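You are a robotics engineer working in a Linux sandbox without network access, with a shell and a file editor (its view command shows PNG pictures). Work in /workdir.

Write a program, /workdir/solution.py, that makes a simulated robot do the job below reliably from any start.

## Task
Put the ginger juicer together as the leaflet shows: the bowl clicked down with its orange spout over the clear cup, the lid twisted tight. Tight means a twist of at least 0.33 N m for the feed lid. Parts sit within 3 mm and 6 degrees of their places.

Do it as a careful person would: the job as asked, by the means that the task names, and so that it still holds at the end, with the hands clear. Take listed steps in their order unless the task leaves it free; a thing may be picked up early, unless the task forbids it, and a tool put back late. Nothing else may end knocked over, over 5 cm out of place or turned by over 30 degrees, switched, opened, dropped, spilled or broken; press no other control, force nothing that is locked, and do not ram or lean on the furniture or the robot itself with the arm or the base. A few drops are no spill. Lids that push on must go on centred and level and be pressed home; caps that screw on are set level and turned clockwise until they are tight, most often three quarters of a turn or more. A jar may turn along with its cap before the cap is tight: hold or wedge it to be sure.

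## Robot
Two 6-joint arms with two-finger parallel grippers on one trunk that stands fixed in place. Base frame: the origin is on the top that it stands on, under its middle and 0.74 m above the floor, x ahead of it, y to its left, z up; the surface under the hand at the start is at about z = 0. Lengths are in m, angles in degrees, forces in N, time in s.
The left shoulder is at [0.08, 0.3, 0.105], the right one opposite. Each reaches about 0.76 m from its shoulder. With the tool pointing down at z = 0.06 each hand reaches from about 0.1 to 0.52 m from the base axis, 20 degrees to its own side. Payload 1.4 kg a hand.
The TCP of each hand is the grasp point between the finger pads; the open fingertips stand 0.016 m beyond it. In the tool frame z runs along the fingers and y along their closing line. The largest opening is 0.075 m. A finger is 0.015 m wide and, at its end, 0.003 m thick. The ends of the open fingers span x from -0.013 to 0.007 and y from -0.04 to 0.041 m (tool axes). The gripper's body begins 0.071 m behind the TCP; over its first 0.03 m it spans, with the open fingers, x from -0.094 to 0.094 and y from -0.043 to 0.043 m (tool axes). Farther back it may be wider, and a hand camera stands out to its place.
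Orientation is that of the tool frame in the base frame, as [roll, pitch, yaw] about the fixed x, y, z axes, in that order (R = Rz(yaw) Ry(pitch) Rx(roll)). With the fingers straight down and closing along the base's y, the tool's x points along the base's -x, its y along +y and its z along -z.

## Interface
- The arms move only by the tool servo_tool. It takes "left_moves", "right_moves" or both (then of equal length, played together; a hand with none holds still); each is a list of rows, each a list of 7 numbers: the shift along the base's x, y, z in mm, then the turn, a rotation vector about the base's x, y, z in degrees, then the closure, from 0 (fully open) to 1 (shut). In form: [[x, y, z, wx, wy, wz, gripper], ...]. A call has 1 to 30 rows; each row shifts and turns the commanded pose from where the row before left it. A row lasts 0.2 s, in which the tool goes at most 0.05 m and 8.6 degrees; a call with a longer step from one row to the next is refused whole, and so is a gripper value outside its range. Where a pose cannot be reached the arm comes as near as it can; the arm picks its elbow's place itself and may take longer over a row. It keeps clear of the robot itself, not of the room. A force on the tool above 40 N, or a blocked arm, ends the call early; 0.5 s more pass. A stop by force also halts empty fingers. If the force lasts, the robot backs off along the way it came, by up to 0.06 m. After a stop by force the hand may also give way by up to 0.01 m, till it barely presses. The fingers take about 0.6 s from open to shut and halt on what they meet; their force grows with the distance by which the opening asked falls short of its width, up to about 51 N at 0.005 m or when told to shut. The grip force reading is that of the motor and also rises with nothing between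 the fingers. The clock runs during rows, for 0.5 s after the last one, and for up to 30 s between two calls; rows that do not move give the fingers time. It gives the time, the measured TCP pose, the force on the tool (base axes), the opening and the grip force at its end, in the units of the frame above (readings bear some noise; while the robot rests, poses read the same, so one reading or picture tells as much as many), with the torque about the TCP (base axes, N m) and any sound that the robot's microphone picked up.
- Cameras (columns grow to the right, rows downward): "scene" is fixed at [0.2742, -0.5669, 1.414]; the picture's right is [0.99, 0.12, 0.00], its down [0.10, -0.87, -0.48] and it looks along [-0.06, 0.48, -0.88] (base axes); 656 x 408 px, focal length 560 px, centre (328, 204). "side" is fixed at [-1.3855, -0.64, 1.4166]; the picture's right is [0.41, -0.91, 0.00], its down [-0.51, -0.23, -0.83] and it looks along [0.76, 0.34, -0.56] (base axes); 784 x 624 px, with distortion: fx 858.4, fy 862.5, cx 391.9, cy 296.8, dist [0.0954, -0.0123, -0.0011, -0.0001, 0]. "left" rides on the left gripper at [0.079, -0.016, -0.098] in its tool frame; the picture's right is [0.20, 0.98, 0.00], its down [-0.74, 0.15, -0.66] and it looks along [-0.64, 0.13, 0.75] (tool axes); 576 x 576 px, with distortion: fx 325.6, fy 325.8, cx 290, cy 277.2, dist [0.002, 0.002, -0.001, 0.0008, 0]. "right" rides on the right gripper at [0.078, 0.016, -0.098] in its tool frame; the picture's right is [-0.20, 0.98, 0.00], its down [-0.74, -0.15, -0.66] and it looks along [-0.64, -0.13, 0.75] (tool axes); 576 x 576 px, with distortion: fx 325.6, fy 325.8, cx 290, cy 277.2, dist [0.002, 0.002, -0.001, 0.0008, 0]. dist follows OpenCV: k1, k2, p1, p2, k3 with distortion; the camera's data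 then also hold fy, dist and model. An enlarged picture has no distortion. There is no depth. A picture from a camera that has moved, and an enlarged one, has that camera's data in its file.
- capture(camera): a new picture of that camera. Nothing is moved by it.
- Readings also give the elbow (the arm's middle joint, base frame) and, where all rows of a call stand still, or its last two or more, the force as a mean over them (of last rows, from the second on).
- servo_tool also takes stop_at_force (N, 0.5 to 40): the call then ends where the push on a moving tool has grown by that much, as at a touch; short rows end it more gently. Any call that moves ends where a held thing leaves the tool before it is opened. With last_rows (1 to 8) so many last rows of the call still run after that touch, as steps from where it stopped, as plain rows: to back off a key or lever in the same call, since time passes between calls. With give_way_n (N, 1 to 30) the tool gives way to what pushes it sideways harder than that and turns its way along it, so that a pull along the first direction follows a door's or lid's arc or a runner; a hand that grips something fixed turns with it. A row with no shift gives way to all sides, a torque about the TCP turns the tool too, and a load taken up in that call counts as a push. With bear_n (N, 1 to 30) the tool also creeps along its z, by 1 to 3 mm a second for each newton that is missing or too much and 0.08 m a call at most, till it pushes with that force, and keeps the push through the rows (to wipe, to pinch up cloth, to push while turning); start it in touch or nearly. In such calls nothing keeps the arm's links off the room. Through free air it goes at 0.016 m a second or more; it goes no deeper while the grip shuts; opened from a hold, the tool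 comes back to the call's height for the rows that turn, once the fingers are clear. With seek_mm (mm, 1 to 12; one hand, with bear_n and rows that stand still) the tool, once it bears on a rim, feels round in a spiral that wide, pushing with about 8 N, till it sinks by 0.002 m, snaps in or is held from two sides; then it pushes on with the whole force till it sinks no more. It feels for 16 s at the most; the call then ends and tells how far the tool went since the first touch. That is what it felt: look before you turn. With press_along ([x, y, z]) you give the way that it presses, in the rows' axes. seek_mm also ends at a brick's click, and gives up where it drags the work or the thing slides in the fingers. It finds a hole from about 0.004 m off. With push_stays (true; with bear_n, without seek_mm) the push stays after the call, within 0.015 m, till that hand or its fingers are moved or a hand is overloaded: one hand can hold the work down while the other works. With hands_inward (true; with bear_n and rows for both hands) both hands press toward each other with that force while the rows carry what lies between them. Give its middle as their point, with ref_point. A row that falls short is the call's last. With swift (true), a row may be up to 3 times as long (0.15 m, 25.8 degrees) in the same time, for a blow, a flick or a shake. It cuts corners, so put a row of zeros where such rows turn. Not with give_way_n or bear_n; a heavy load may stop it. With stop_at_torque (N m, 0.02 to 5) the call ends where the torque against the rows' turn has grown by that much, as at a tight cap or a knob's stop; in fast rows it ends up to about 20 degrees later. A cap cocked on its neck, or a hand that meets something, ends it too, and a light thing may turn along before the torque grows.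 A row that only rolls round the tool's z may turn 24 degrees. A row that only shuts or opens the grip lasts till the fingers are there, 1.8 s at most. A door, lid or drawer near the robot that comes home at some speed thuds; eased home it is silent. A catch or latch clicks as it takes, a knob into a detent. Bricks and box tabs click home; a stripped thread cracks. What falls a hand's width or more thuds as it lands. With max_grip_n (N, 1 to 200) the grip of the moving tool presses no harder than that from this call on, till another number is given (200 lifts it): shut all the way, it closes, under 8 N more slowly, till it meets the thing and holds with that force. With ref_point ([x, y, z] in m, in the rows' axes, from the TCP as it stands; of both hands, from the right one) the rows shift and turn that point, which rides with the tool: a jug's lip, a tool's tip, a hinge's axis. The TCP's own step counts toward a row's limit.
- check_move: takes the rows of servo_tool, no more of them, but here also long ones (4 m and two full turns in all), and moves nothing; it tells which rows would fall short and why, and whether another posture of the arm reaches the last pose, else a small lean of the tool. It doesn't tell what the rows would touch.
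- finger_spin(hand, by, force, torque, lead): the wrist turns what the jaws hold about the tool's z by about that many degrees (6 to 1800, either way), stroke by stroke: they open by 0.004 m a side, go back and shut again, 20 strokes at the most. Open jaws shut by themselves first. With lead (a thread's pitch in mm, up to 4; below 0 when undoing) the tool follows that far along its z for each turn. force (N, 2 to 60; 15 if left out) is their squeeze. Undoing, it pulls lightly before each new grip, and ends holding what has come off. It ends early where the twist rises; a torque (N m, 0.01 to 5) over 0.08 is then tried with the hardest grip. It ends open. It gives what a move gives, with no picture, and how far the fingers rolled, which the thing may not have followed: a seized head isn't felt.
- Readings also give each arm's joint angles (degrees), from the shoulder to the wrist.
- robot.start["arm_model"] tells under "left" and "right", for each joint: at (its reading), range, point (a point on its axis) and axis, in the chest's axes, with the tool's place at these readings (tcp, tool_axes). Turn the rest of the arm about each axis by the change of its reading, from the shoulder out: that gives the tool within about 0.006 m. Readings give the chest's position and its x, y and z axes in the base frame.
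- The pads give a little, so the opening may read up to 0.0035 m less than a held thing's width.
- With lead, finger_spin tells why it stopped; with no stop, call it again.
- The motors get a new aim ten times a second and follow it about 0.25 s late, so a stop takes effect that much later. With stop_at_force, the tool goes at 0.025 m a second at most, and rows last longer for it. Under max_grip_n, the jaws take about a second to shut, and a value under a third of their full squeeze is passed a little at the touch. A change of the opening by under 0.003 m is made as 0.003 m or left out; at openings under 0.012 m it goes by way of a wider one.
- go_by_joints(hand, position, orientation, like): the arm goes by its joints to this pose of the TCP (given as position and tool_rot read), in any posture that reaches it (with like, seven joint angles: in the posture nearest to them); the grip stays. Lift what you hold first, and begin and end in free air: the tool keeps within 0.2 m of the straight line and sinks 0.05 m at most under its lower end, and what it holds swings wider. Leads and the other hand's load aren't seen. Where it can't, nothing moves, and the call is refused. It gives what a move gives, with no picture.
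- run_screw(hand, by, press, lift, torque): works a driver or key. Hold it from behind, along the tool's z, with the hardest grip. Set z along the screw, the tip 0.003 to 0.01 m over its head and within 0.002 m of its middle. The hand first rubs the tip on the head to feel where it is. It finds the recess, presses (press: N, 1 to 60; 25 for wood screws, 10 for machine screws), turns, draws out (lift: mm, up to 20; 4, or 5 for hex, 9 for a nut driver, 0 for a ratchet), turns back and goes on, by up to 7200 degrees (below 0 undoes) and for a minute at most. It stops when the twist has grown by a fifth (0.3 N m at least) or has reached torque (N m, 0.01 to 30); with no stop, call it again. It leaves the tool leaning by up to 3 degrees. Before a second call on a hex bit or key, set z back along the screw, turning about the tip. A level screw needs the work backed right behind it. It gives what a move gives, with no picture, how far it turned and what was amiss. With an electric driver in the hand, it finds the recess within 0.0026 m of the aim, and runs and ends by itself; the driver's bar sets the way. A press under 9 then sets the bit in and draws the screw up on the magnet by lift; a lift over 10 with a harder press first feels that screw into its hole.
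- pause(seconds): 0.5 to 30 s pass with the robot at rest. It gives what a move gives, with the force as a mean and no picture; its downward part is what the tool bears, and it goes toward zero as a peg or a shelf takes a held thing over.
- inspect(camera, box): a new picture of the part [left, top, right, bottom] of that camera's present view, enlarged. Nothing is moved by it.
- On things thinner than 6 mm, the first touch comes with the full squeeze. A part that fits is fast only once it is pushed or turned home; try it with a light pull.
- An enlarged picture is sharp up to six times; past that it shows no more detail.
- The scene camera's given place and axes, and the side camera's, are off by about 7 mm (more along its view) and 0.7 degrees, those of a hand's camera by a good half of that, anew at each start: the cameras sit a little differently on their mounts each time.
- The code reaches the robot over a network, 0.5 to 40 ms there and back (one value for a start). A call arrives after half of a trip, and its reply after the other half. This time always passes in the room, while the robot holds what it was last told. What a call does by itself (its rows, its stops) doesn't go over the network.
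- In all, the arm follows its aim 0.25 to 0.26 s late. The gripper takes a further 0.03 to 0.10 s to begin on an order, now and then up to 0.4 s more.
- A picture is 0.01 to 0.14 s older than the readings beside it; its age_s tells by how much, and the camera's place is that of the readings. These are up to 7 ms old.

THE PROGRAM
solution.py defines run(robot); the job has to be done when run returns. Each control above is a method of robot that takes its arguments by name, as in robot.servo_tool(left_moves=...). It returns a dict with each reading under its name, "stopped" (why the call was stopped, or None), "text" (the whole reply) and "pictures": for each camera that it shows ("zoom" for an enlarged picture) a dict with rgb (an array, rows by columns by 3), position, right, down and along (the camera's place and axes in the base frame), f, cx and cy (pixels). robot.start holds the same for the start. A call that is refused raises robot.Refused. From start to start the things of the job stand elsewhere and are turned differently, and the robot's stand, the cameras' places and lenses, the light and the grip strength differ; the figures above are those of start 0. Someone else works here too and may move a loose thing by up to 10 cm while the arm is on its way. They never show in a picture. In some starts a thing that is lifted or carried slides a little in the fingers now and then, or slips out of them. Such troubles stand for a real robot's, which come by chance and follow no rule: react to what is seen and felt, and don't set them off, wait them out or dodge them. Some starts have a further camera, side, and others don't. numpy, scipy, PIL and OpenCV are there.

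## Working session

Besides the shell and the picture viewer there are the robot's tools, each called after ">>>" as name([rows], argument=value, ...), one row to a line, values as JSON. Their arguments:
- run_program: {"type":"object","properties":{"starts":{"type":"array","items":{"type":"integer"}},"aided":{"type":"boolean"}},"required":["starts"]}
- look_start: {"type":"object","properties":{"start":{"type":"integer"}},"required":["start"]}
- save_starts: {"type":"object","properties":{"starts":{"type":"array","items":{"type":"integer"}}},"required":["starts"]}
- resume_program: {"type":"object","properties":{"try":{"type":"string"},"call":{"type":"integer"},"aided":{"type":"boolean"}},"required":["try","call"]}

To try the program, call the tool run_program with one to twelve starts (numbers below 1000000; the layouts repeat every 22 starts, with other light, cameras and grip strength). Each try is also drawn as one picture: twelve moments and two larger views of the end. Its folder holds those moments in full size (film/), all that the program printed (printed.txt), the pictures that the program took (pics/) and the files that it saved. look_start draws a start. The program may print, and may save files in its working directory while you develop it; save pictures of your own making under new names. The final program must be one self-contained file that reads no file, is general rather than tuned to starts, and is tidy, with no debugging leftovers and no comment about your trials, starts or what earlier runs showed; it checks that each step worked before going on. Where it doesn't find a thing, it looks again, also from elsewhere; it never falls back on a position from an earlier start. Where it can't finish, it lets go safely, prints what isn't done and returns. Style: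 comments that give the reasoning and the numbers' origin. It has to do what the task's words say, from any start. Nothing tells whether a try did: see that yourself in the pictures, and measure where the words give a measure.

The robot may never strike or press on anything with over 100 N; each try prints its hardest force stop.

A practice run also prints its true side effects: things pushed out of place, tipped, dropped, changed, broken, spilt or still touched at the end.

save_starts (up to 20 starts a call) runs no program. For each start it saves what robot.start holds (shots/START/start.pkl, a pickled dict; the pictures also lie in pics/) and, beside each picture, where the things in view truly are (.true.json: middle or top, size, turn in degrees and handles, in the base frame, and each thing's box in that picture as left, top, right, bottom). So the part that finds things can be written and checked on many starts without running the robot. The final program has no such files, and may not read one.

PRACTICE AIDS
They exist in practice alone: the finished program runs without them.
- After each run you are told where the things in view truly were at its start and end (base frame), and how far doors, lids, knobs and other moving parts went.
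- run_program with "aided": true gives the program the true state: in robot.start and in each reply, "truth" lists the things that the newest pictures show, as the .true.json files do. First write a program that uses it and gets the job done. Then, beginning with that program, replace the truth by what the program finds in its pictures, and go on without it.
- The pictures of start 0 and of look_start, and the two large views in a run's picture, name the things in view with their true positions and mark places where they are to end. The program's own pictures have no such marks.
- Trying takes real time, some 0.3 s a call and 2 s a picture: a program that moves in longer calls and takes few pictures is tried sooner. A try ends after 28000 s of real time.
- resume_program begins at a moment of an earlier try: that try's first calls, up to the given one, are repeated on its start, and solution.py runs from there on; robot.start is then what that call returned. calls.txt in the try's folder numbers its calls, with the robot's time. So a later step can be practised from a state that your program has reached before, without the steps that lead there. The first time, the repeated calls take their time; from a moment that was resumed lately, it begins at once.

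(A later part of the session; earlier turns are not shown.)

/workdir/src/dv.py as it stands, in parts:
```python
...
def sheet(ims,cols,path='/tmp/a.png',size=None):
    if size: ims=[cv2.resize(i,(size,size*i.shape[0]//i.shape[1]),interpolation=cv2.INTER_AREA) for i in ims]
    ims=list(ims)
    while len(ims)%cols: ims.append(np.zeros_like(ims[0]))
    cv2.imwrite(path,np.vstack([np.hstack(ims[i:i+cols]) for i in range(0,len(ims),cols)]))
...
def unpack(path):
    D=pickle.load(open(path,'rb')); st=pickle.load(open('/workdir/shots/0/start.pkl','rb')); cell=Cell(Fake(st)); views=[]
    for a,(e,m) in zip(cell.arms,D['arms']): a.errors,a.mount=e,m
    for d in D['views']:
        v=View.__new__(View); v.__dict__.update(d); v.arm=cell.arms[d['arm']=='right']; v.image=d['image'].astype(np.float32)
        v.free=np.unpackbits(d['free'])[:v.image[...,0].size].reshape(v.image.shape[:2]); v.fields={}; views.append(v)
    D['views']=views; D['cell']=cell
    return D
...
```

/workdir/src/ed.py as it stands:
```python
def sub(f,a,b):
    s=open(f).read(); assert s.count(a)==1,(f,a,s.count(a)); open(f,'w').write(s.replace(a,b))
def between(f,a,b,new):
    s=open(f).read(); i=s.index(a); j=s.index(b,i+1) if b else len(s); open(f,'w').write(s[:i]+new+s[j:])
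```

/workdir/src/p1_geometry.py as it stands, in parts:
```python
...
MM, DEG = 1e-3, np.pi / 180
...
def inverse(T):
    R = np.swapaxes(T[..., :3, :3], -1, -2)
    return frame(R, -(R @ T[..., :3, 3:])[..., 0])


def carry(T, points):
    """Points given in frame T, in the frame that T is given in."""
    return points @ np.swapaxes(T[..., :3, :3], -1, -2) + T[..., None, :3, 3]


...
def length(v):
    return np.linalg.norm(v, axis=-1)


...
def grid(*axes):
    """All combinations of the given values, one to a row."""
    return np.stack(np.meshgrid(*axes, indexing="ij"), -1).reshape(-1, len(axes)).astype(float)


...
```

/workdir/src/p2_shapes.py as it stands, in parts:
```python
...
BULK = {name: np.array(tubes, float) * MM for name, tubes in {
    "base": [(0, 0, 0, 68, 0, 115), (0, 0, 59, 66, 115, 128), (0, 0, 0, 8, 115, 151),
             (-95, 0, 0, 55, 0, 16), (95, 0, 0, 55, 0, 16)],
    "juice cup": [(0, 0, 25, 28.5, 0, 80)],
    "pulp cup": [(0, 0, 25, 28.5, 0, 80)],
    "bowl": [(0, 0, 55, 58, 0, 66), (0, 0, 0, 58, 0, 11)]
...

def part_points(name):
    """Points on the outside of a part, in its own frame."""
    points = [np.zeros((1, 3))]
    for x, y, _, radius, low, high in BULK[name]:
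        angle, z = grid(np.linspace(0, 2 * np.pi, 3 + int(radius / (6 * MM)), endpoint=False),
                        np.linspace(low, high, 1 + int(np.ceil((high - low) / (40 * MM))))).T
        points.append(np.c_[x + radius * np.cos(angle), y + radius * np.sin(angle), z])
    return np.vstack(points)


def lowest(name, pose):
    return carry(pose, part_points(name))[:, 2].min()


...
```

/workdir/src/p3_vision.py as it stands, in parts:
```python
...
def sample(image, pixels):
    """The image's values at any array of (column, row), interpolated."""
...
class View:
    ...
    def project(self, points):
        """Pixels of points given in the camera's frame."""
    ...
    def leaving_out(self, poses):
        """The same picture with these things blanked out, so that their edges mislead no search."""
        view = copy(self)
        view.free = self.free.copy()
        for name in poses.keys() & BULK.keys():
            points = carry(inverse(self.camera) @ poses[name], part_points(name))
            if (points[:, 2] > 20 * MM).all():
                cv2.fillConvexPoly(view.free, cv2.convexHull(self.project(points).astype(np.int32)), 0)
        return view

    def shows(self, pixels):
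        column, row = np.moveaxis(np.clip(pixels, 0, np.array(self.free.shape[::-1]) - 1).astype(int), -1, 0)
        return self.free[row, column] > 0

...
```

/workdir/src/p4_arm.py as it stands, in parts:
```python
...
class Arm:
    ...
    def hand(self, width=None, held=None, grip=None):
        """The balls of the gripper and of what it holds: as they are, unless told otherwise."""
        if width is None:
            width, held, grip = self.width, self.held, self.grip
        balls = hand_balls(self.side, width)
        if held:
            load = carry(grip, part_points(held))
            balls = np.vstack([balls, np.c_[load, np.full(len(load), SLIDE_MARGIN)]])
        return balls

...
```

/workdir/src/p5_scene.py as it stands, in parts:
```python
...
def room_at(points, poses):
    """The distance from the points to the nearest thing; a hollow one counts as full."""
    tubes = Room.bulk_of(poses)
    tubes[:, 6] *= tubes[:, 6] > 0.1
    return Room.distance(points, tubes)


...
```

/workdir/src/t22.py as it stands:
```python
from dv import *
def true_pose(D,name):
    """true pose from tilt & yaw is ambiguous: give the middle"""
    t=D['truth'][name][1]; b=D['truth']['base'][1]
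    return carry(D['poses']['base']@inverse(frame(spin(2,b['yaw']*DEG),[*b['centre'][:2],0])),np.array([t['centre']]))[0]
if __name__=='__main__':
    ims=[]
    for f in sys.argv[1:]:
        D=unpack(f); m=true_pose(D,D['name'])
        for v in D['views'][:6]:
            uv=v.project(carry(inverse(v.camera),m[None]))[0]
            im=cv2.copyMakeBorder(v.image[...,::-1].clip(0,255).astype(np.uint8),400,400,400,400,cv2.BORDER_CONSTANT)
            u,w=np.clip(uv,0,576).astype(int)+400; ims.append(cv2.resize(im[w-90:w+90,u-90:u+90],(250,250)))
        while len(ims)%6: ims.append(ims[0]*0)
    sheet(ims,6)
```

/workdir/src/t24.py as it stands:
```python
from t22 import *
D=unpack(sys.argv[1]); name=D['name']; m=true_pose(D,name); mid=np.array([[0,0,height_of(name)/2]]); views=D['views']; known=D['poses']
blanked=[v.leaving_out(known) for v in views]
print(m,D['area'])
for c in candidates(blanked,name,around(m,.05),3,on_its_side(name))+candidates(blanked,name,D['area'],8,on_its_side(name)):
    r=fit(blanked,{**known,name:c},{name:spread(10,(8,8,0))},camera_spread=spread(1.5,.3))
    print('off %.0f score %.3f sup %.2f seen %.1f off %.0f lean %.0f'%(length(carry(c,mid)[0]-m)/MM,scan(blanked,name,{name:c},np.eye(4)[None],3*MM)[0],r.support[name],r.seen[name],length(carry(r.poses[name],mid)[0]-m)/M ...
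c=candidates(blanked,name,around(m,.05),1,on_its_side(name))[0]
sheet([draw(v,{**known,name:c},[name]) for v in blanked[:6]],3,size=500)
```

View /tmp/a.png

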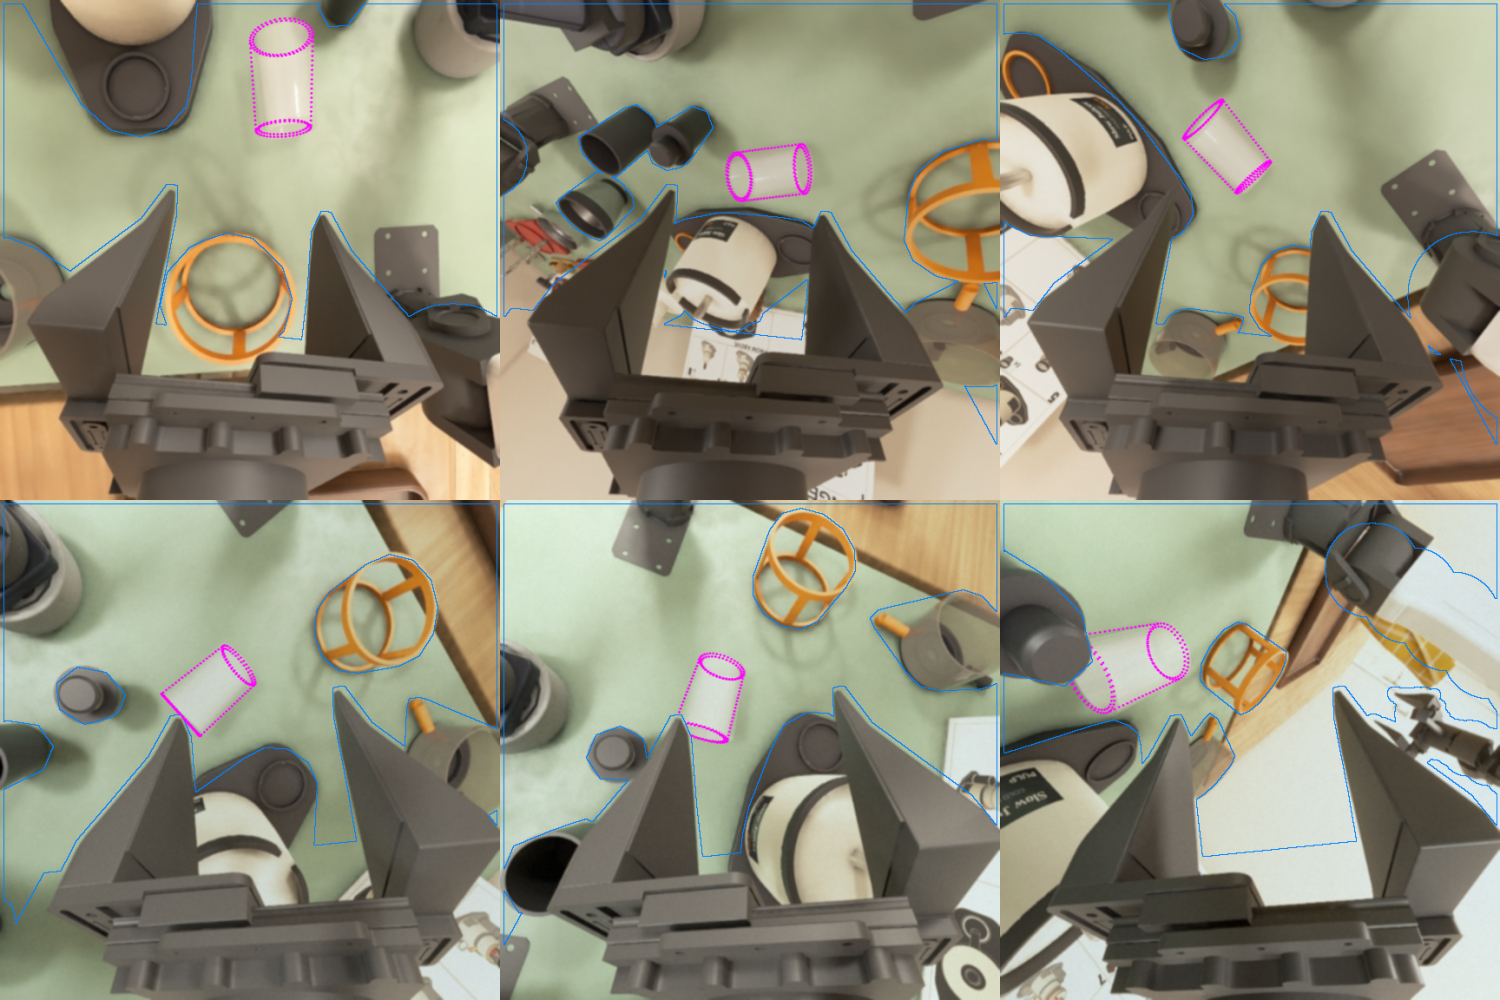

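```bash
cd /workdir/src; cat > /tmp/e.py <<'E'
from ed import *
between('p2_shapes.py',"def part_points(name):","def lowest(",'''def points_on(tubes):
    """Points on the outside of some tubes."""
    points = []
    for x, y, _, radius, low, high in tubes:
        angle, z = grid(np.linspace(0, 2 * np.pi, 3 + int(radius / (6 * MM)), endpoint=False),
                        np.linspace(low, high, 1 + int(np.ceil((high - low) / (40 * MM))))).T
        points.append(np.c_[x + radius * np.cos(angle), y + radius * np.sin(angle), z])
    return np.vstack(points)


''')
sub('p2_shapes.py',"part_points(name))","points_on(BULK[name]))")
sub('p4_arm.py',"part_points(held)","points_on(BULK[held])")
sub('p8_job.py',"part_points(name)","points_on(BULK[name])")
sub('p2_shapes.py',"(-95, 0, 0, 55, 0, 16), (95, 0, 0, 55, 0, 16)],","(-100, 0, 0, 55, 0, 16), (100, 0, 0, 55, 0, 16), (-35, 0, 0, 76, 0, 12), (35, 0, 0, 76, 0, 12)],")
between('p3_vision.py',"        for name in poses.keys() & BULK.keys():","        return view",'''        for name in poses.keys() & BULK.keys():
            for tube in BULK[name] + np.array([0, 0, 0, 6, -3, 5]) * MM:  # grown by the cameras' errors
                points = carry(inverse(self.camera) @ poses[name], points_on([tube]))
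                if (points[:, 2] > 20 * MM).all():
                    cv2.fillConvexPoly(view.free, cv2.convexHull(self.project(points).astype(np.int32)), 0)
''')
E
PYTHONPATH=. python3 /tmp/e.py && ./build.sh; python3 t24.py ../runs/039_start82/find_0108.pkl; echo; python3 t24.py ../runs/039_start90/find_0206.pkl; echo; python3 t24.py ../runs/039_start89/find_0106.pkl; echo;  python3 t24.py ../runs/039_start89/find_0120.pkl
```

```text
[ 0.259 -0.205  0.033] [[ 0.219 -0.332]
 [ 0.499 -0.052]]
off 55 score 0.160 sup 0.16 seen 1.4 off 53 lean 83
off 27 score 0.155 sup 0.18 seen 1.9 off 27 lean 85
off 36 score 0.152 sup 0.14 seen 1.6 off 37 lean 89
off 85 score 0.291 sup 0.33 seen 0.6 off 86 lean 87
off 98 score 0.283 sup 0.27 seen 0.8 off 102 lean 94
off 114 score 0.278 sup 0.26 seen 0.9 off 120 lean 90
off 87 score 0.274 sup 0.38 seen 0.4 off 86 lean 90
off 137 score 0.260 sup 0.34 seen 0.4 off 139 lean 88
off 79 score 0.254 sup 0.28 seen 0.4 off 78 lean 89
off 161 score 0.218 sup 0.24 seen 0.9 off 160 lean 87
off 157 score 0.215 sup 0.32 seen 0.4 off 157 lean 91

[0.43  0.234 0.03 ] [[0.324 0.048]
 [0.604 0.328]]
off 4 score 0.356 sup 0.49 seen 1.3 off 3 lean 85
off 4 score 0.294 sup 0.41 seen 1.4 off 3 lean 99
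off 13 score 0.228 sup 0.26 seen 1.7 off 8 lean 86
off 111 score 0.423 sup 0.81 seen 0.4 off 111 lean 89
off 131 score 0.370 sup 0.70 seen 0.6 off 131 lean 89
off 122 score 0.317 sup 0.78 seen 0.6 off 124 lean 91
off 137 score 0.306 sup 0.28 seen 0.8 off 146 lean 89
off 4 score 0.286 sup 0.38 seen 1.4 off 3 lean 97
off 4 score 0.341 sup 0.47 seen 1.3 off 3 lean 85
off 154 score 0.279 sup 0.73 seen 0.3 off 153 lean 88
off 153 score 0.280 sup 0.11 seen 0.6 off 151 lean 92

[0.189 0.064 0.027] [[0.045 0.002]
 [0.325 0.282]]
off 3 score 0.164 sup 0.35 seen 3.0 off 3 lean 88
off 28 score 0.150 sup 0.12 seen 2.2 off 26 lean 87
off 7 score 0.148 sup 0.30 seen 3.0 off 5 lean 92
off 114 score 0.344 sup 0.36 seen 0.3 off 115 lean 86
off 116 score 0.342 sup 0.37 seen 0.2 off 118 lean 90
off 116 score 0.334 sup 0.21 seen 0.8 off 118 lean 93
off 114 score 0.319 sup 0.39 seen 0.3 off 115 lean 82
off 180 score 0.290 sup 0.11 seen 0.6 off 176 lean 87
off 117 score 0.282 sup 0.27 seen 0.3 off 117 lean 86
off 118 score 0.281 sup 0.26 seen 0.9 off 120 lean 86
off 180 score 0.280 sup 0.21 seen 0.4 off 183 lean 87

[0.189 0.064 0.027] [[0.045 0.002]
 [0.325 0.282]]
off 3 score 0.206 sup 0.43 seen 5.7 off 2 lean 88
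off 3 score 0.184 sup 0.29 seen 5.8 off 2 lean 92
off 31 score 0.141 sup 0.10 seen 4.3 off 31 lean 85
off 118 score 0.444 sup 0.50 seen 0.3 off 120 lean 90
off 115 score 0.426 sup 0.36 seen 0.4 off 117 lean 87
off 119 score 0.400 sup 0.29 seen 1.2 off 119 lean 94
off 114 score 0.335 sup 0.22 seen 1.6 off 114 lean 88
off 176 score 0.336 sup 0.10 seen 1.1 off 176 lean 86
off 116 score 0.331 sup 0.21 seen 0.5 off 118 lean 88
off 120 score 0.313 sup 0.23 seen 1.7 off 119 lean 88
off 176 score 0.309 sup 0.16 seen 0.9 off 181 lean 88
```

```bash
cd /workdir/src; cat > t25.py <<'E'
from t22 import *
def foreign(view,points):
    """0..1 unlike the mat, and shown"""
    cam=inverse(view.camera); hue=lambda px:(lambda c:c/c.sum(-1,keepdims=True))(sample(view.image,px)+1)
    floor=view.project(carry(cam,grid(np.arange(.1,.5,.02),np.arange(-.4,.5,.02),[0])))
    mat=np.median(hue(floor[view.shows(floor)]),0)
    px=view.project(carry(cam,points)); return np.clip(length(hue(px)-mat)/.025,0,1)**2, view.shows(px)
ims=[]
for f in sys.argv[1:]:
    D=unpack(f); name=D['name']; m=true_pose(D,name); known=D['poses']; views=[v.leaving_out(known) for v in D['views']]
    xs=np.arange(.6,0,-.004); ys=m[1]+np.arange(.3,-.3,-.004); P=grid(xs,ys,[.025])
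    r=np.array([foreign(v,P) for v in views]); h=(r[:,0]*r[:,1]).sum(0)/(r[:,1].sum(0)+.5); h*=room_at(P+[0,0,.01],known)>.01
    im=cv2.resize((h.reshape(len(xs),-1)*255).astype(np.uint8),(375,375)); im=cv2.cvtColor(im,cv2.COLOR_GRAY2BGR)
    cv2.circle(im,(187,int((.6-m[0])/.6*375)),4,(0,0,255),-1); cv2.putText(im,f'{name} {len(views)}',(5,20),0,.6,(0,255,0)); ims.append(im)
sheet(ims,4)
E
R=../runs/039_start; python3 t25.py ${R}82/find_0108.pkl ${R}89/find_01{06,20}.pkl ${R}90/find_0206.pkl ${R}85/find_0295.pkl ${R}88/find_0{264,403}.pkl ${R}91/find_0243.pkl; python3 - <<'E'
import cv2,glob,numpy as np
fs=sorted(glob.glob('/workdir/shots/*/pics/000_scene.png'))[:20]
ims=[cv2.resize(cv2.imread(f),(300,186)) for f in fs]
cv2.imwrite('/tmp/b.png',np.vstack([np.hstack(ims[i:i+5]) for i in range(0,20,5)]))
E
```

```text
(no output)
```

View /tmp/a.png

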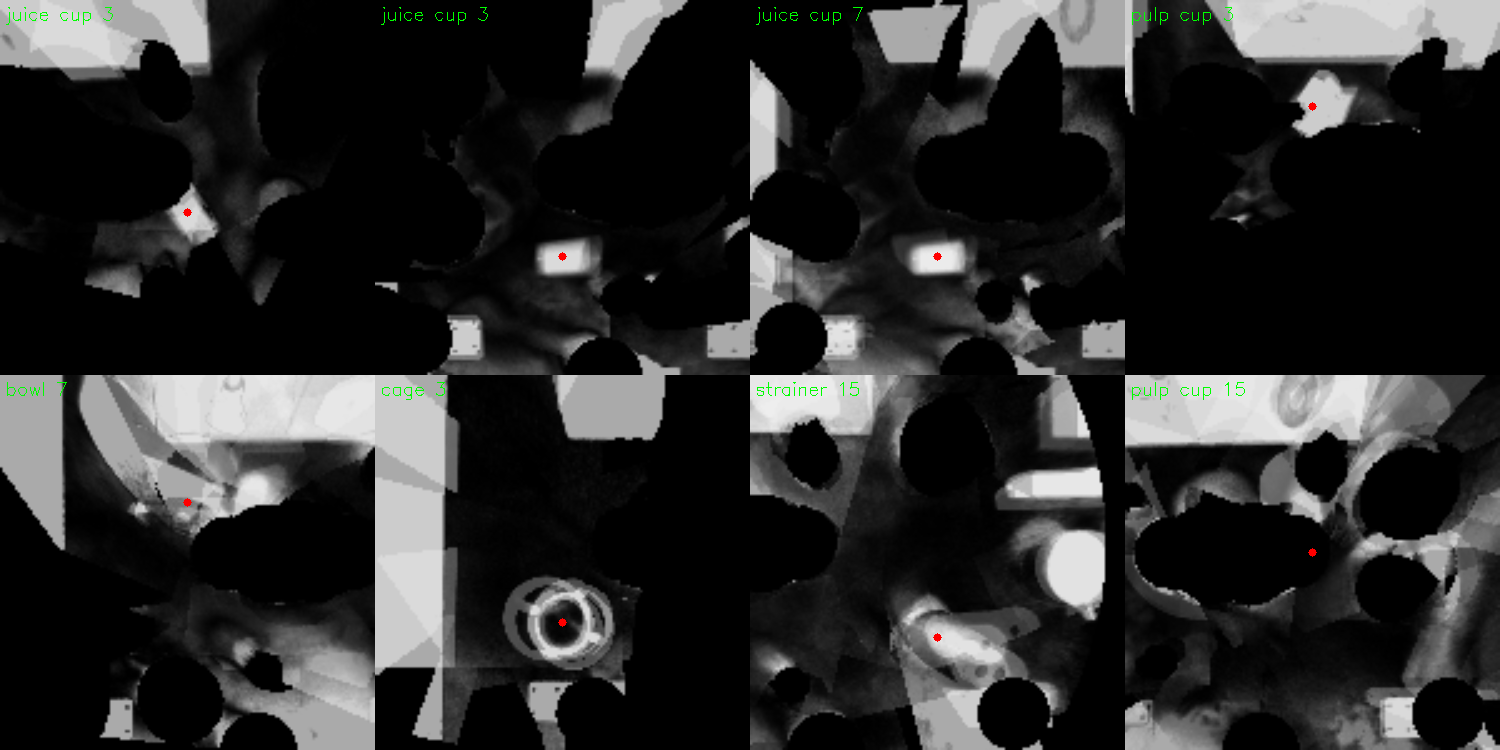

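View /tmp/b.png

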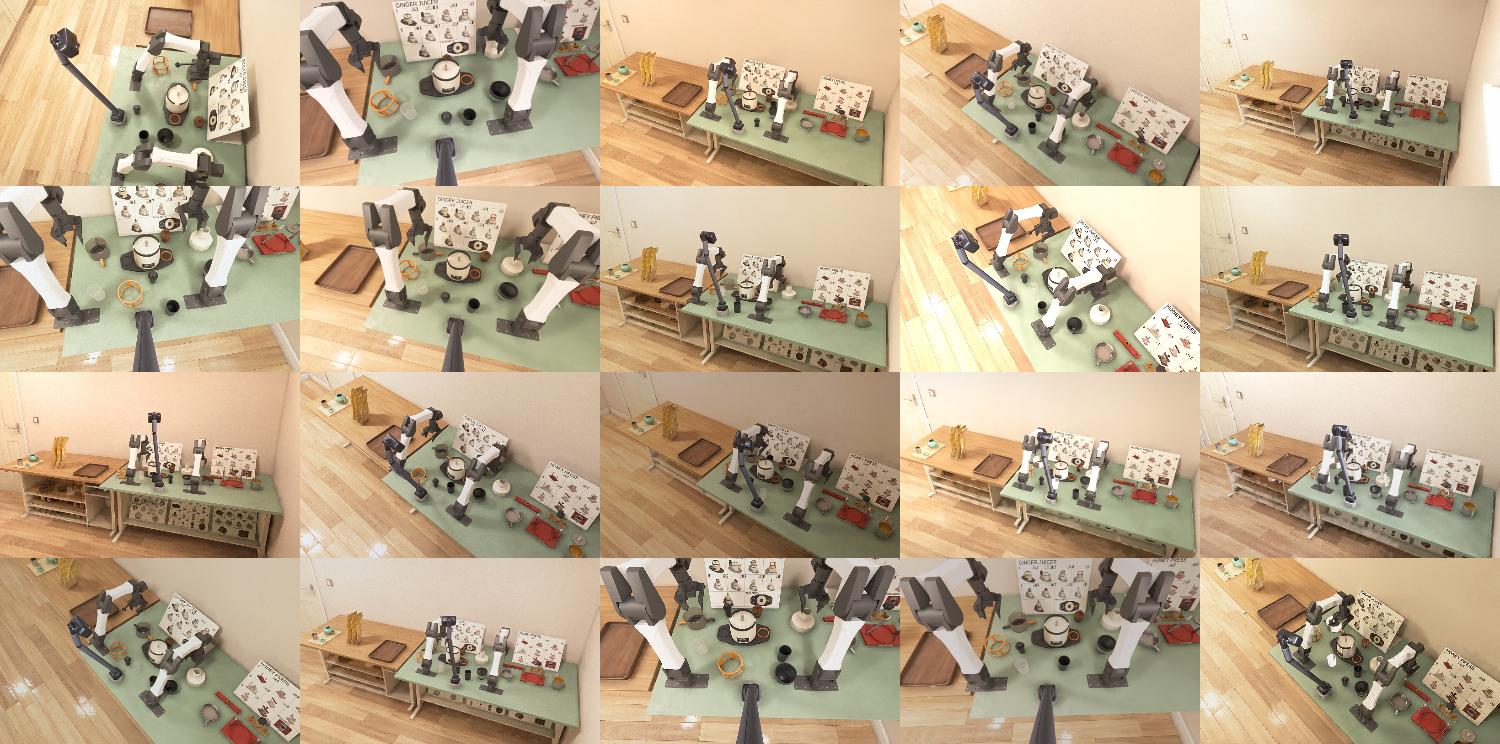

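```bash
cd /workdir/src; wc -l *.py; cat p5_scene.py
```

```text
   106 dev.py
    22 dev_survey.py
    38 dry.py
    74 dv.py
     4 ed.py
   227 p1_geometry.py
   212 p2_shapes.py
   240 p3_vision.py
   298 p4_arm.py
   187 p5_scene.py
   115 p6_plan.py
   189 p7_cell.py
   190 p8_job.py
   231 p9_job.py
     9 show.py
    15 t1.py
    14 t10.py
    15 t11.py
    18 t12.py
    10 t13.py
    22 t14.py
    15 t15.py
    17 t16.py
    12 t17.py
    14 t18.py
    17 t19.py
    14 t2.py
    10 t20.py
     7 t21.py
    15 t22.py
    10 t23.py
     9 t24.py
    15 t25.py
    20 t3.py
     8 t4.py
     4 t5.py
    11 t6.py
     8 t7.py
    11 t8.py
    17 t9.py
    16 x1.py
    29 x2.py
    21 x3.py
    28 x4.py
  2564 total


# ---------------------------------------------------------------------------------------------
# Finding the things
# ---------------------------------------------------------------------------------------------

TABLE = np.array([(0.0, -0.55), (0.58, 0.55)])  # the part of the top that the hands reach
LEAFLET_AREA = np.array([(0.44, -0.3), (0.64, 0.4)])
ON_TABLE = spread((10, 10, 0.3), (0, 0, 0))     # how a round thing on the table may differ from a guess
UPRIGHT = np.eye(4)[None]


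def loose_spread(name, shift, tilt):
    """How far a part may be from a guess (mm, degrees). Only the bowl shows which way it is turned."""
    return spread(shift, (tilt, tilt, 3 * (name == "bowl")))


def on_axis(pose, poses):
    """Those things that are stacked with one at this pose."""
    return {name: T for name, T in poses.items() if name in BULK and length((T - pose)[:2, 3]) < 20 * MM}


def candidates(views, name, area, count, attitudes=UPRIGHT, heights=(0,), free=None):
    """The likeliest poses of a thing within an area of the table; free tells possible places."""
    # Within a tile of 0.1 m the thing's outline hardly changes, so it is worked out once a tile.
    moves = frame(p=grid(*[np.arange(-0.05, 0.05, 4.8 * MM)] * 2, heights))
    tiles = np.ceil((area[1] - area[0]) / 0.1 - 1e-6).astype(int)
    found, scores = [], []
    for steps in grid(*(np.arange(n) - (n - 1) / 2 for n in tiles)):
        tile = frame(p=[*(area.mean(0) + 0.1 * steps), 0])
        possible = free((tile @ moves)[:, :3, 3]) if free else 1
        for attitude in attitudes:
            score = possible * scan(views, name, {name: tile @ attitude}, inverse(attitude) @ moves @ attitude, 3 * MM)
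            best = np.argsort(-score)[:60]
            found.append(tile @ moves[best] @ attitude)
            scores.append(score[best])
    found, scores, kept = np.concatenate(found), np.concatenate(scores), []
    while len(kept) < count and scores.max() > 0:
        kept.append(found[scores.argmax()])
        scores[length(found[:, :2, 3] - kept[-1][:2, 3]) < 20 * MM] = 0
    return kept


def on_its_side(name):
    """The attitudes of a part that has tipped over: it rests so that its middle is lowest."""
    radius, z = np.vstack([body.profile for body in SHAPES[name][:2]]).T
    angles, middle = np.arange(70, 96) * DEG, height_of(name) / 2
    heights = (np.outer(np.sin(angles), radius) - np.outer(np.cos(angles), z - middle)).max(1)
    lying = frame(spin(1, angles[heights.argmin()]), heights.min() * UP) @ frame(p=-middle * UP)
    return frame(spin(2, np.arange(0, 360, 15) * DEG)) @ lying


def over_its_place(views, name, shape, known):
    """The likeliest poses of a part that has fallen into its place, or has stuck on the way there."""
    middle = frame(p=height_of(name) / 2 * UP)
    shifts, leans = np.arange(-16, 17, 8) * MM, np.arange(-20, 21, 10) * DEG
    moves = middle @ twist(grid(shifts, shifts, [0], leans, leans, [0])) @ inverse(middle)
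    poses = raised(place_of(name, known["base"]), np.arange(0, 71, 7) * MM)
    scores = np.array([scan(views, shape, {**known, shape: pose}, moves, 3 * MM) for pose in poses])
    return [poses[k] @ moves[scores[k].argmax()] for k in np.argsort(-scores.max(1))[:4]]


def around(point, reach):
    return np.array([point[:2] - reach, point[:2] + reach])


def facing_orange(views, pose, spots):
    """The pose or its half turn, whichever puts the spots (own frame) on orange; None if that is unclear."""
    shares = []
    for T in (pose, turned(pose, np.pi)):
        red, _, blue = np.vstack([view.colours(carry(T, spots)) for view in views]).T
        shares.append(np.mean(red > 1.5 * blue + 0.1) if len(red) else 0.0)
    return turned(pose, np.pi * np.argmax(shares)) if abs(shares[0] - shares[1]) > 0.2 else None


def room_at(points, poses):
    """The distance from the points to the nearest thing; a hollow one counts as full."""
    tubes = Room.bulk_of(poses)
    tubes[:, 6] *= tubes[:, 6] > 0.1
    return Room.distance(points, tubes)


def room_for(name, places, poses):
    """The gap between a part set down at these places and what else stands on the table."""
    return room_at(places + 10 * MM * UP, poses) - BULK[name][:, 3].max()


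def find(views, name, known, area, fallen=False):
    """Seeks a thing in the area, clear of the known ones; its pose or None.

    It stands upright on the table, unless it may have fallen.
    """
    def may_stand(places):
        return room_for(name, places, known) > -12 * MM

    def may_lie(places):
        return room_at(places + 35 * MM * UP, known) > 10 * MM

    def fits(guesses, loose, credit=1.0):
        for guess in guesses:
            result = fit(views, {**known, shape: guess}, {shape: loose}, camera_spread=spread(1.5, 0.3))
            support, seen = credit * result.support[shape], result.seen[shape]
            # In well seen things the support is 0.32 or more if they are true, 0.24 at most if they are false.
            if support > 0.29 and seen > 1.3:
                yield support * min(seen, 3) ** 0.5, result.poses[shape]

    shape = "round of the bowl" if name == "bowl" else name
    blanked = [view.leaving_out(on_axis(known["base"], known)) for view in views]
    if name == "leaflet":
        guesses = candidates(blanked, shape, area, 5, frame(spin(2, np.arange(-8, 9, 2) * DEG)))
        found = list(fits(guesses, spread((15, 15, 1), (0, 0, 3))))
    else:
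        guesses = candidates(blanked, shape, area, 12 if name == "juice cup" else 5, free=may_stand)
        found = [(merit, pose) for merit, pose in fits(guesses, ON_TABLE) if may_stand(pose[:3, 3])]
    if fallen:
        guesses = candidates(blanked, shape, area, 6, on_its_side(name), free=may_lie)
        # With more ways to move, a false fit gains a little more support.
        found += fits(guesses + over_its_place(views, name, shape, known), spread(10, (8, 8, 0)), credit=0.9)
    if not found:
        return None
    pose = max(found, key=lambda item: item[0])[1]
    if name != "bowl":
        return pose
    pose = max(turned(pose, np.arange(0, 180, 3) * DEG),
               key=lambda T: scan(blanked, "spouts", {"spouts": T}, np.eye(4)[None], 2 * MM)[0])
    pose = fit(views, {**known, name: pose}, {name: loose_spread(name, 2, 0)}).poses[name]
    return facing_orange(views, pose, grid(np.arange(66, 96, 4), [0], [10]) * MM)


def sight_base(view, area):
    """The base's frame in the camera's, with its information matrix, from one picture; or None.

    The camera may be off by 6 degrees, so the base may seem to float and to lean. First its round
    motor is sought, then its turn and lean about the collar.
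    """
    collar = frame(p=(0, 0, 0.12))
    leans = collar @ twist(np.c_[np.zeros((75, 3)), grid(*[np.arange(-6, 7, 3)] * 2, [-3, 0, 3]) * DEG]) @ inverse(collar)

    def refined(pose):
        return fit([view], {"base": pose}, {"base": spread(30, 6)}, reach=8 * MM, camera_spread=spread(0, 0))

    def merit(result):
        return result.support["base"] * min(result.seen["base"], 0.6)

    fits = []
    for motor in candidates([view], "motor", area, 3, heights=np.arange(-30, 31, 15) * MM):
        poses = turned(motor, np.arange(0, 180, 9) * DEG)
        scores = np.array([scan([view], "base", {"base": pose}, leans, 4 * MM) for pose in poses])
        k, m = np.unravel_index(scores.argmax(), scores.shape)
        fits.append(refined(poses[k] @ leans[m]))
    if not fits:
        return None
    # A fit can catch on the wrong one of two close rims; nudging it shakes it loose.
    for nudge in np.vstack([np.eye(6)[2:5], -np.eye(6)[2:5]]) * spread(12, 4):
        fits.append(refined(max(fits, key=merit).poses["base"] @ collar @ twist(nudge) @ inverse(collar)))
    best = max(fits, key=merit)
    if best.support["base"] < 0.52 or best.seen["base"] < 0.5:  # true fits reach 0.57, false ones 0.5
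        return None
    return inverse(view.camera) @ best.poses["base"], best.information["base"]


def calibrate(arms, sightings):
    """Fits the arms' errors and the base's place to all sightings; returns the base's frame.

    The base looks the same after half a turn, so each sighting is taken the nearer way round.
    """
    first = standing(sightings[0][0].camera @ sightings[0][1])
    terms = []
    for view, relative, information in sightings:
        half = frame(spin(2, np.pi * (abs(wrap(heading(view.camera @ relative) - heading(first))) > np.pi / 2)))
        covariance = np.linalg.inv(information) + np.diag(spread(1.0, 0.15) ** 2)
        terms.append((view, inverse(relative), half, np.linalg.inv(np.linalg.cholesky(covariance))))

    def misfits(x):
        for arm, errors in zip(arms, x[3:].reshape(2, -1)):
            arm.errors = errors * ERROR_SIZES
        base = first @ frame(spin(2, x[2] * DEG), (x[0] * MM, x[1] * MM, 0))
        return base, np.array([whiten @ untwist(back @ inverse(view.camera) @ base @ half)
                               for view, back, half, whiten in terms])

    def residuals(x):
        misfit = misfits(x)[1]
        # A false sighting must not drag the rest along.
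        return np.r_[(misfit / (1 + length(misfit)[:, None] ** 2 / 25) ** 0.25).ravel(), x[:3] / 1000, x[3:]]

    start = np.r_[0, 0, 0, np.concatenate([arm.errors / ERROR_SIZES for arm in arms])]
    return misfits(least_squares(residuals, start, max_nfev=25).x)[0]
```

```bash
cd /workdir/src; cat p7_cell.py
```

```text
# ---------------------------------------------------------------------------------------------
# The two arms at work
# ---------------------------------------------------------------------------------------------

def sharpness(camera, points):
    """From 0 to 1: how well things at these points show. The clear cup's thin rims fade beyond 0.35 m."""
    return np.interp(length(camera[..., None, :3, 3] - points), (0.35, 0.7), (1, 0))


class Cell:
    def __init__(self, robot):
        self.robot = robot
        self.arms = [Arm(robot, "left"), Arm(robot, "right")]
        self.poses = {}      # of all that is known and not in a hand
        self.views = []      # of the table, taken since anything on it last moved
        self.sightings = []  # of the base
        self.rng = np.random.default_rng(0)

    def other(self, arm):
        return self.arms[arm is self.arms[0]]

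    def room(self, arm):
        """Until the base is found, the arms stay above its height."""
        return Room(arm, self.other(arm), self.poses, DECK if "base" in self.poses else height_of("base") + 10 * MM)

    def travel(self, arm, goal):
        """Goes to a posture by a free way, and creeps the last degrees so as to get there exactly."""
        waypoints = np.vstack([arm.q, self.room(arm).route(goal, self.rng)])
        last = waypoints[-1] - waypoints[-2]
        waypoints[-1] -= last * min(1.0, 2 * DEG / max(abs(last).max(), 1e-6))
        arm.glide(waypoints[1:], learn=False, rest=0, pace=0.7 if arm.held else 1.0)
        arm.glide([goal], learn=False)
        if abs(arm.q - goal).max() > 5 * DEG:
            raise Trouble(f"the {arm.name} arm did not get where it was sent")

    def park(self, arm):
        if abs(arm.q - PARKED).max() > 5 * DEG:
            self.travel(arm, PARKED)

    def park_both(self):
        """One arm may be boxed in by the other; then it goes last."""
        first, second = sorted(self.arms, key=lambda arm: length(arm.q - PARKED))
        with suppress(NoWay):
            self.park(first)
        self.park(second)
        self.park(first)

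    def picture(self, arm, point=None, radius=None):
        """The hand camera's whole view, or an enlargement of a ball of this radius about a point."""
        if point is None:
            picture = self.robot.capture(camera=arm.name)["pictures"][arm.name]
        else:
            local = carry(inverse(arm.camera()), point[None])[0]
            size = arm.window.free.shape[0]
            half = np.clip(arm.window.focal[0] * radius * length(local) / local[2] ** 2, size / 8, size / 2)
            middle = np.clip(arm.window.project(local), half, size - half)
            box = np.r_[middle - half, middle + half].astype(int).tolist()
            picture = self.robot.inspect(camera=arm.name, box=box)["pictures"]["zoom"]
        view, other = View(picture, arm), self.other(arm)
        own = np.column_stack(arm.balls(arm.q, np.zeros((0, 4))))[:len(LINK_BALLS[0])]
        view.blank_out(arm.width, np.vstack([own, np.column_stack(other.balls(other.q, other.hand(other.width)))]))
        return view

    def viewpoints(self, arm, targets, distances, elevations, leeway):
        """Random postures from which a target is seen at a distance and an elevation within these ranges.

        The fingers leave the upper half of the picture free. The target is within leeway of its
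        middle, which is 24 degrees above the camera's axis. All angles are in degrees.
        """
        count = 60000  # some hundredths of them can be reached
        ranges = np.array([(0, 360), elevations, (0, 360), (24 - leeway / 2, 24 + leeway / 2), (-leeway, leeway)])
        azimuth, elevation, roll, above, beside = self.rng.uniform(*ranges.T * DEG, (count, 5)).T
        R = spin(2, azimuth) @ spin(1, np.pi / 2 + elevation) @ spin(2, roll)
        places = self.rng.choice(targets, count) - self.rng.uniform(*distances, (count, 1)) * R[:, :, 2]
        postures = arm.posture(frame(R @ spin(0, -above) @ spin(1, beside), places) @ inverse(arm.mount))
        return postures[joint_room(postures) > 6 * DEG]

    def in_sight(self, arm, postures, points):
        """For each posture, which of the points are in the picture and not behind the fingers."""
        local = carry(inverse(arm.camera(postures)), points)
        return arm.window.shows(arm.window.project(local)) & (local[..., 2] > 0.05)

    def best_free(self, arm, postures, merit, room):
        """The numbers of the best 300 or so postures that are free, a long way there counting against them."""
        order = np.argsort(length(postures - arm.q) / (360 * DEG) - merit)
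        free = []
        for batch in np.array_split(order, len(order) // 500 + 1):
            if len(free) < 300:
                free += list(batch[room.clearance(postures[batch], arm.hand()) > TRAVEL_MARGIN + 8 * MM])
        return np.array(free, int)

    def go_to_first(self, arm, postures):
        """Goes to the first of the postures to which a way is found."""
        for _ in range(5):
            if len(postures):
                try:
                    return self.travel(arm, postures[0])
                except NoWay:
                    postures = postures[length(postures - postures[0]) > 40 * DEG]
        raise NoWay(f"no place for the {arm.name} camera to look from")

    def look_over(self, arm, target=None, area=TABLE):
        """One more picture of the table, unlike the earlier ones and of what they missed."""
        cells, covered = self.coverage(area)
        if target is None:
            targets = self.rng.choice(cells, 30, p=0.3 ** covered / (0.3 ** covered).sum())
        else:
            targets = [target + 0.06 * UP]
        postures = self.viewpoints(arm, targets, (0.28, 0.46), (28, 80), 8)
        gain = (self.in_sight(arm, postures, cells) * sharpness(arm.camera(postures), cells)) @ 0.4 ** covered
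        novelty = np.min([np.full(len(postures), 70 * DEG)]
                         + [length(postures - view.q) for view in self.views if view.arm is arm], axis=0)
        merit = gain / max(gain.max(initial=0), 1e-6) + novelty / (50 * DEG)
        self.go_to_first(arm, postures[self.best_free(arm, postures, merit, self.room(arm))])
        self.views.append(self.picture(arm))
        return self.views[-1]

    def coverage(self, area):
        """Points over the table, and in how many of the views each shows well."""
        cells = grid(*(np.arange(low + 0.03, high, 0.05) for low, high in area.T), [0.04])
        cells = cells[Room.distance(cells, Room.bulk_of({})) > 30 * MM]
        if "base" in self.poses:
            cells = cells[length(cells - self.poses["base"][:3, 3]) > 0.1]
        covered = np.zeros(len(cells))
        for view in self.views:
            shown = view.shows(view.project(carry(inverse(view.camera), cells)))
            if "base" in self.poses:
                near = carry(inverse(self.poses["base"]), np.vstack([cells, view.camera[:3, 3]]))
                shown &= ~MOTOR.hides(near[:-1], near[-1])
            covered += shown * sharpness(view.camera, cells)
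        return cells, covered

    def learn(self, arm):
        """Learns an arm's errors from seven sightings of the base, in postures as unlike as may be."""
        for y in np.tile([0.05, 0.2, -0.15, 0.0, 0.35, -0.3], 2) * arm.side:
            count = sum(view.arm is arm for view, _, _ in self.sightings)
            if count == 7:
                return
            known = "base" in self.poses
            target = self.poses["base"][:3, 3] if known else np.array([0.3, y, 0])
            view = self.look_over(arm, target)
            if count == 0:
                arm.mount = find_mount([arm.window, view], FULL_WIDTH)
            sighting = sight_base(view, around(target, 0.05 if count else 0.1) if known else TABLE)
            if sighting:
                self.sightings.append((view, *sighting))
                self.poses["base"] = calibrate(self.arms, self.sightings)
        if count < 5:
            raise Trouble(f"the base is not to be made out with the {arm.name} camera")

    def survey(self):
        """Lifts the hands, learns the arms' errors and looks over the whole table."""
        for arm in self.arms:
            if not self.views:
                # The hands start low. They can only rise if the fingers swing outward as they go.
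                start = arm.tool()[:3, 3]
                arm.take_stock(self.robot.pause(seconds=0.5))
                arm.play(arm.line(frame(tool_axes(0, 25 * DEG), (start[0] - 0.04, start[1], 0.25))))
        for arm in self.arms:
            self.park(self.other(arm))
            self.learn(arm)
            for _ in range(3):
                self.look_over(arm)
        # The base's own frame has the orange ring on its +x side.
        ring = np.array([RING_OFFSET, 0, 16 * MM]) + 30 * MM * spin(2, TURNS)[:, :, 0]
        base = facing_orange(self.views, self.poses["base"], ring)
        if base is not None:
            self.poses["base"] = base
        return base is not None

    def seek(self, name, area, fallen=False):
        """Finds a thing in the views; takes more of them, with either arm and ever wider, until it shows."""
        near, far = sorted(self.arms, key=lambda arm: length(foot(arm.side)[:2] - area.mean(0)))
        for attempt, arm in enumerate((near, far, near, far, near, far, None)):
            pose = find(self.views, name, self.poses, area, fallen) if len(self.views) > 2 else None
            if pose is not None:
                self.poses[name] = pose
                return
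            if arm is None:
                raise Trouble(f"the {name} is not to be seen")
            if attempt == 2 and name in PARTS:
                area = TABLE
            self.park(self.other(arm))
            for _ in range(3):
                self.look_over(arm, area=area)
            if fallen and attempt:
                self.look_over(arm, place_of(name, self.poses["base"])[:3, 3])
```

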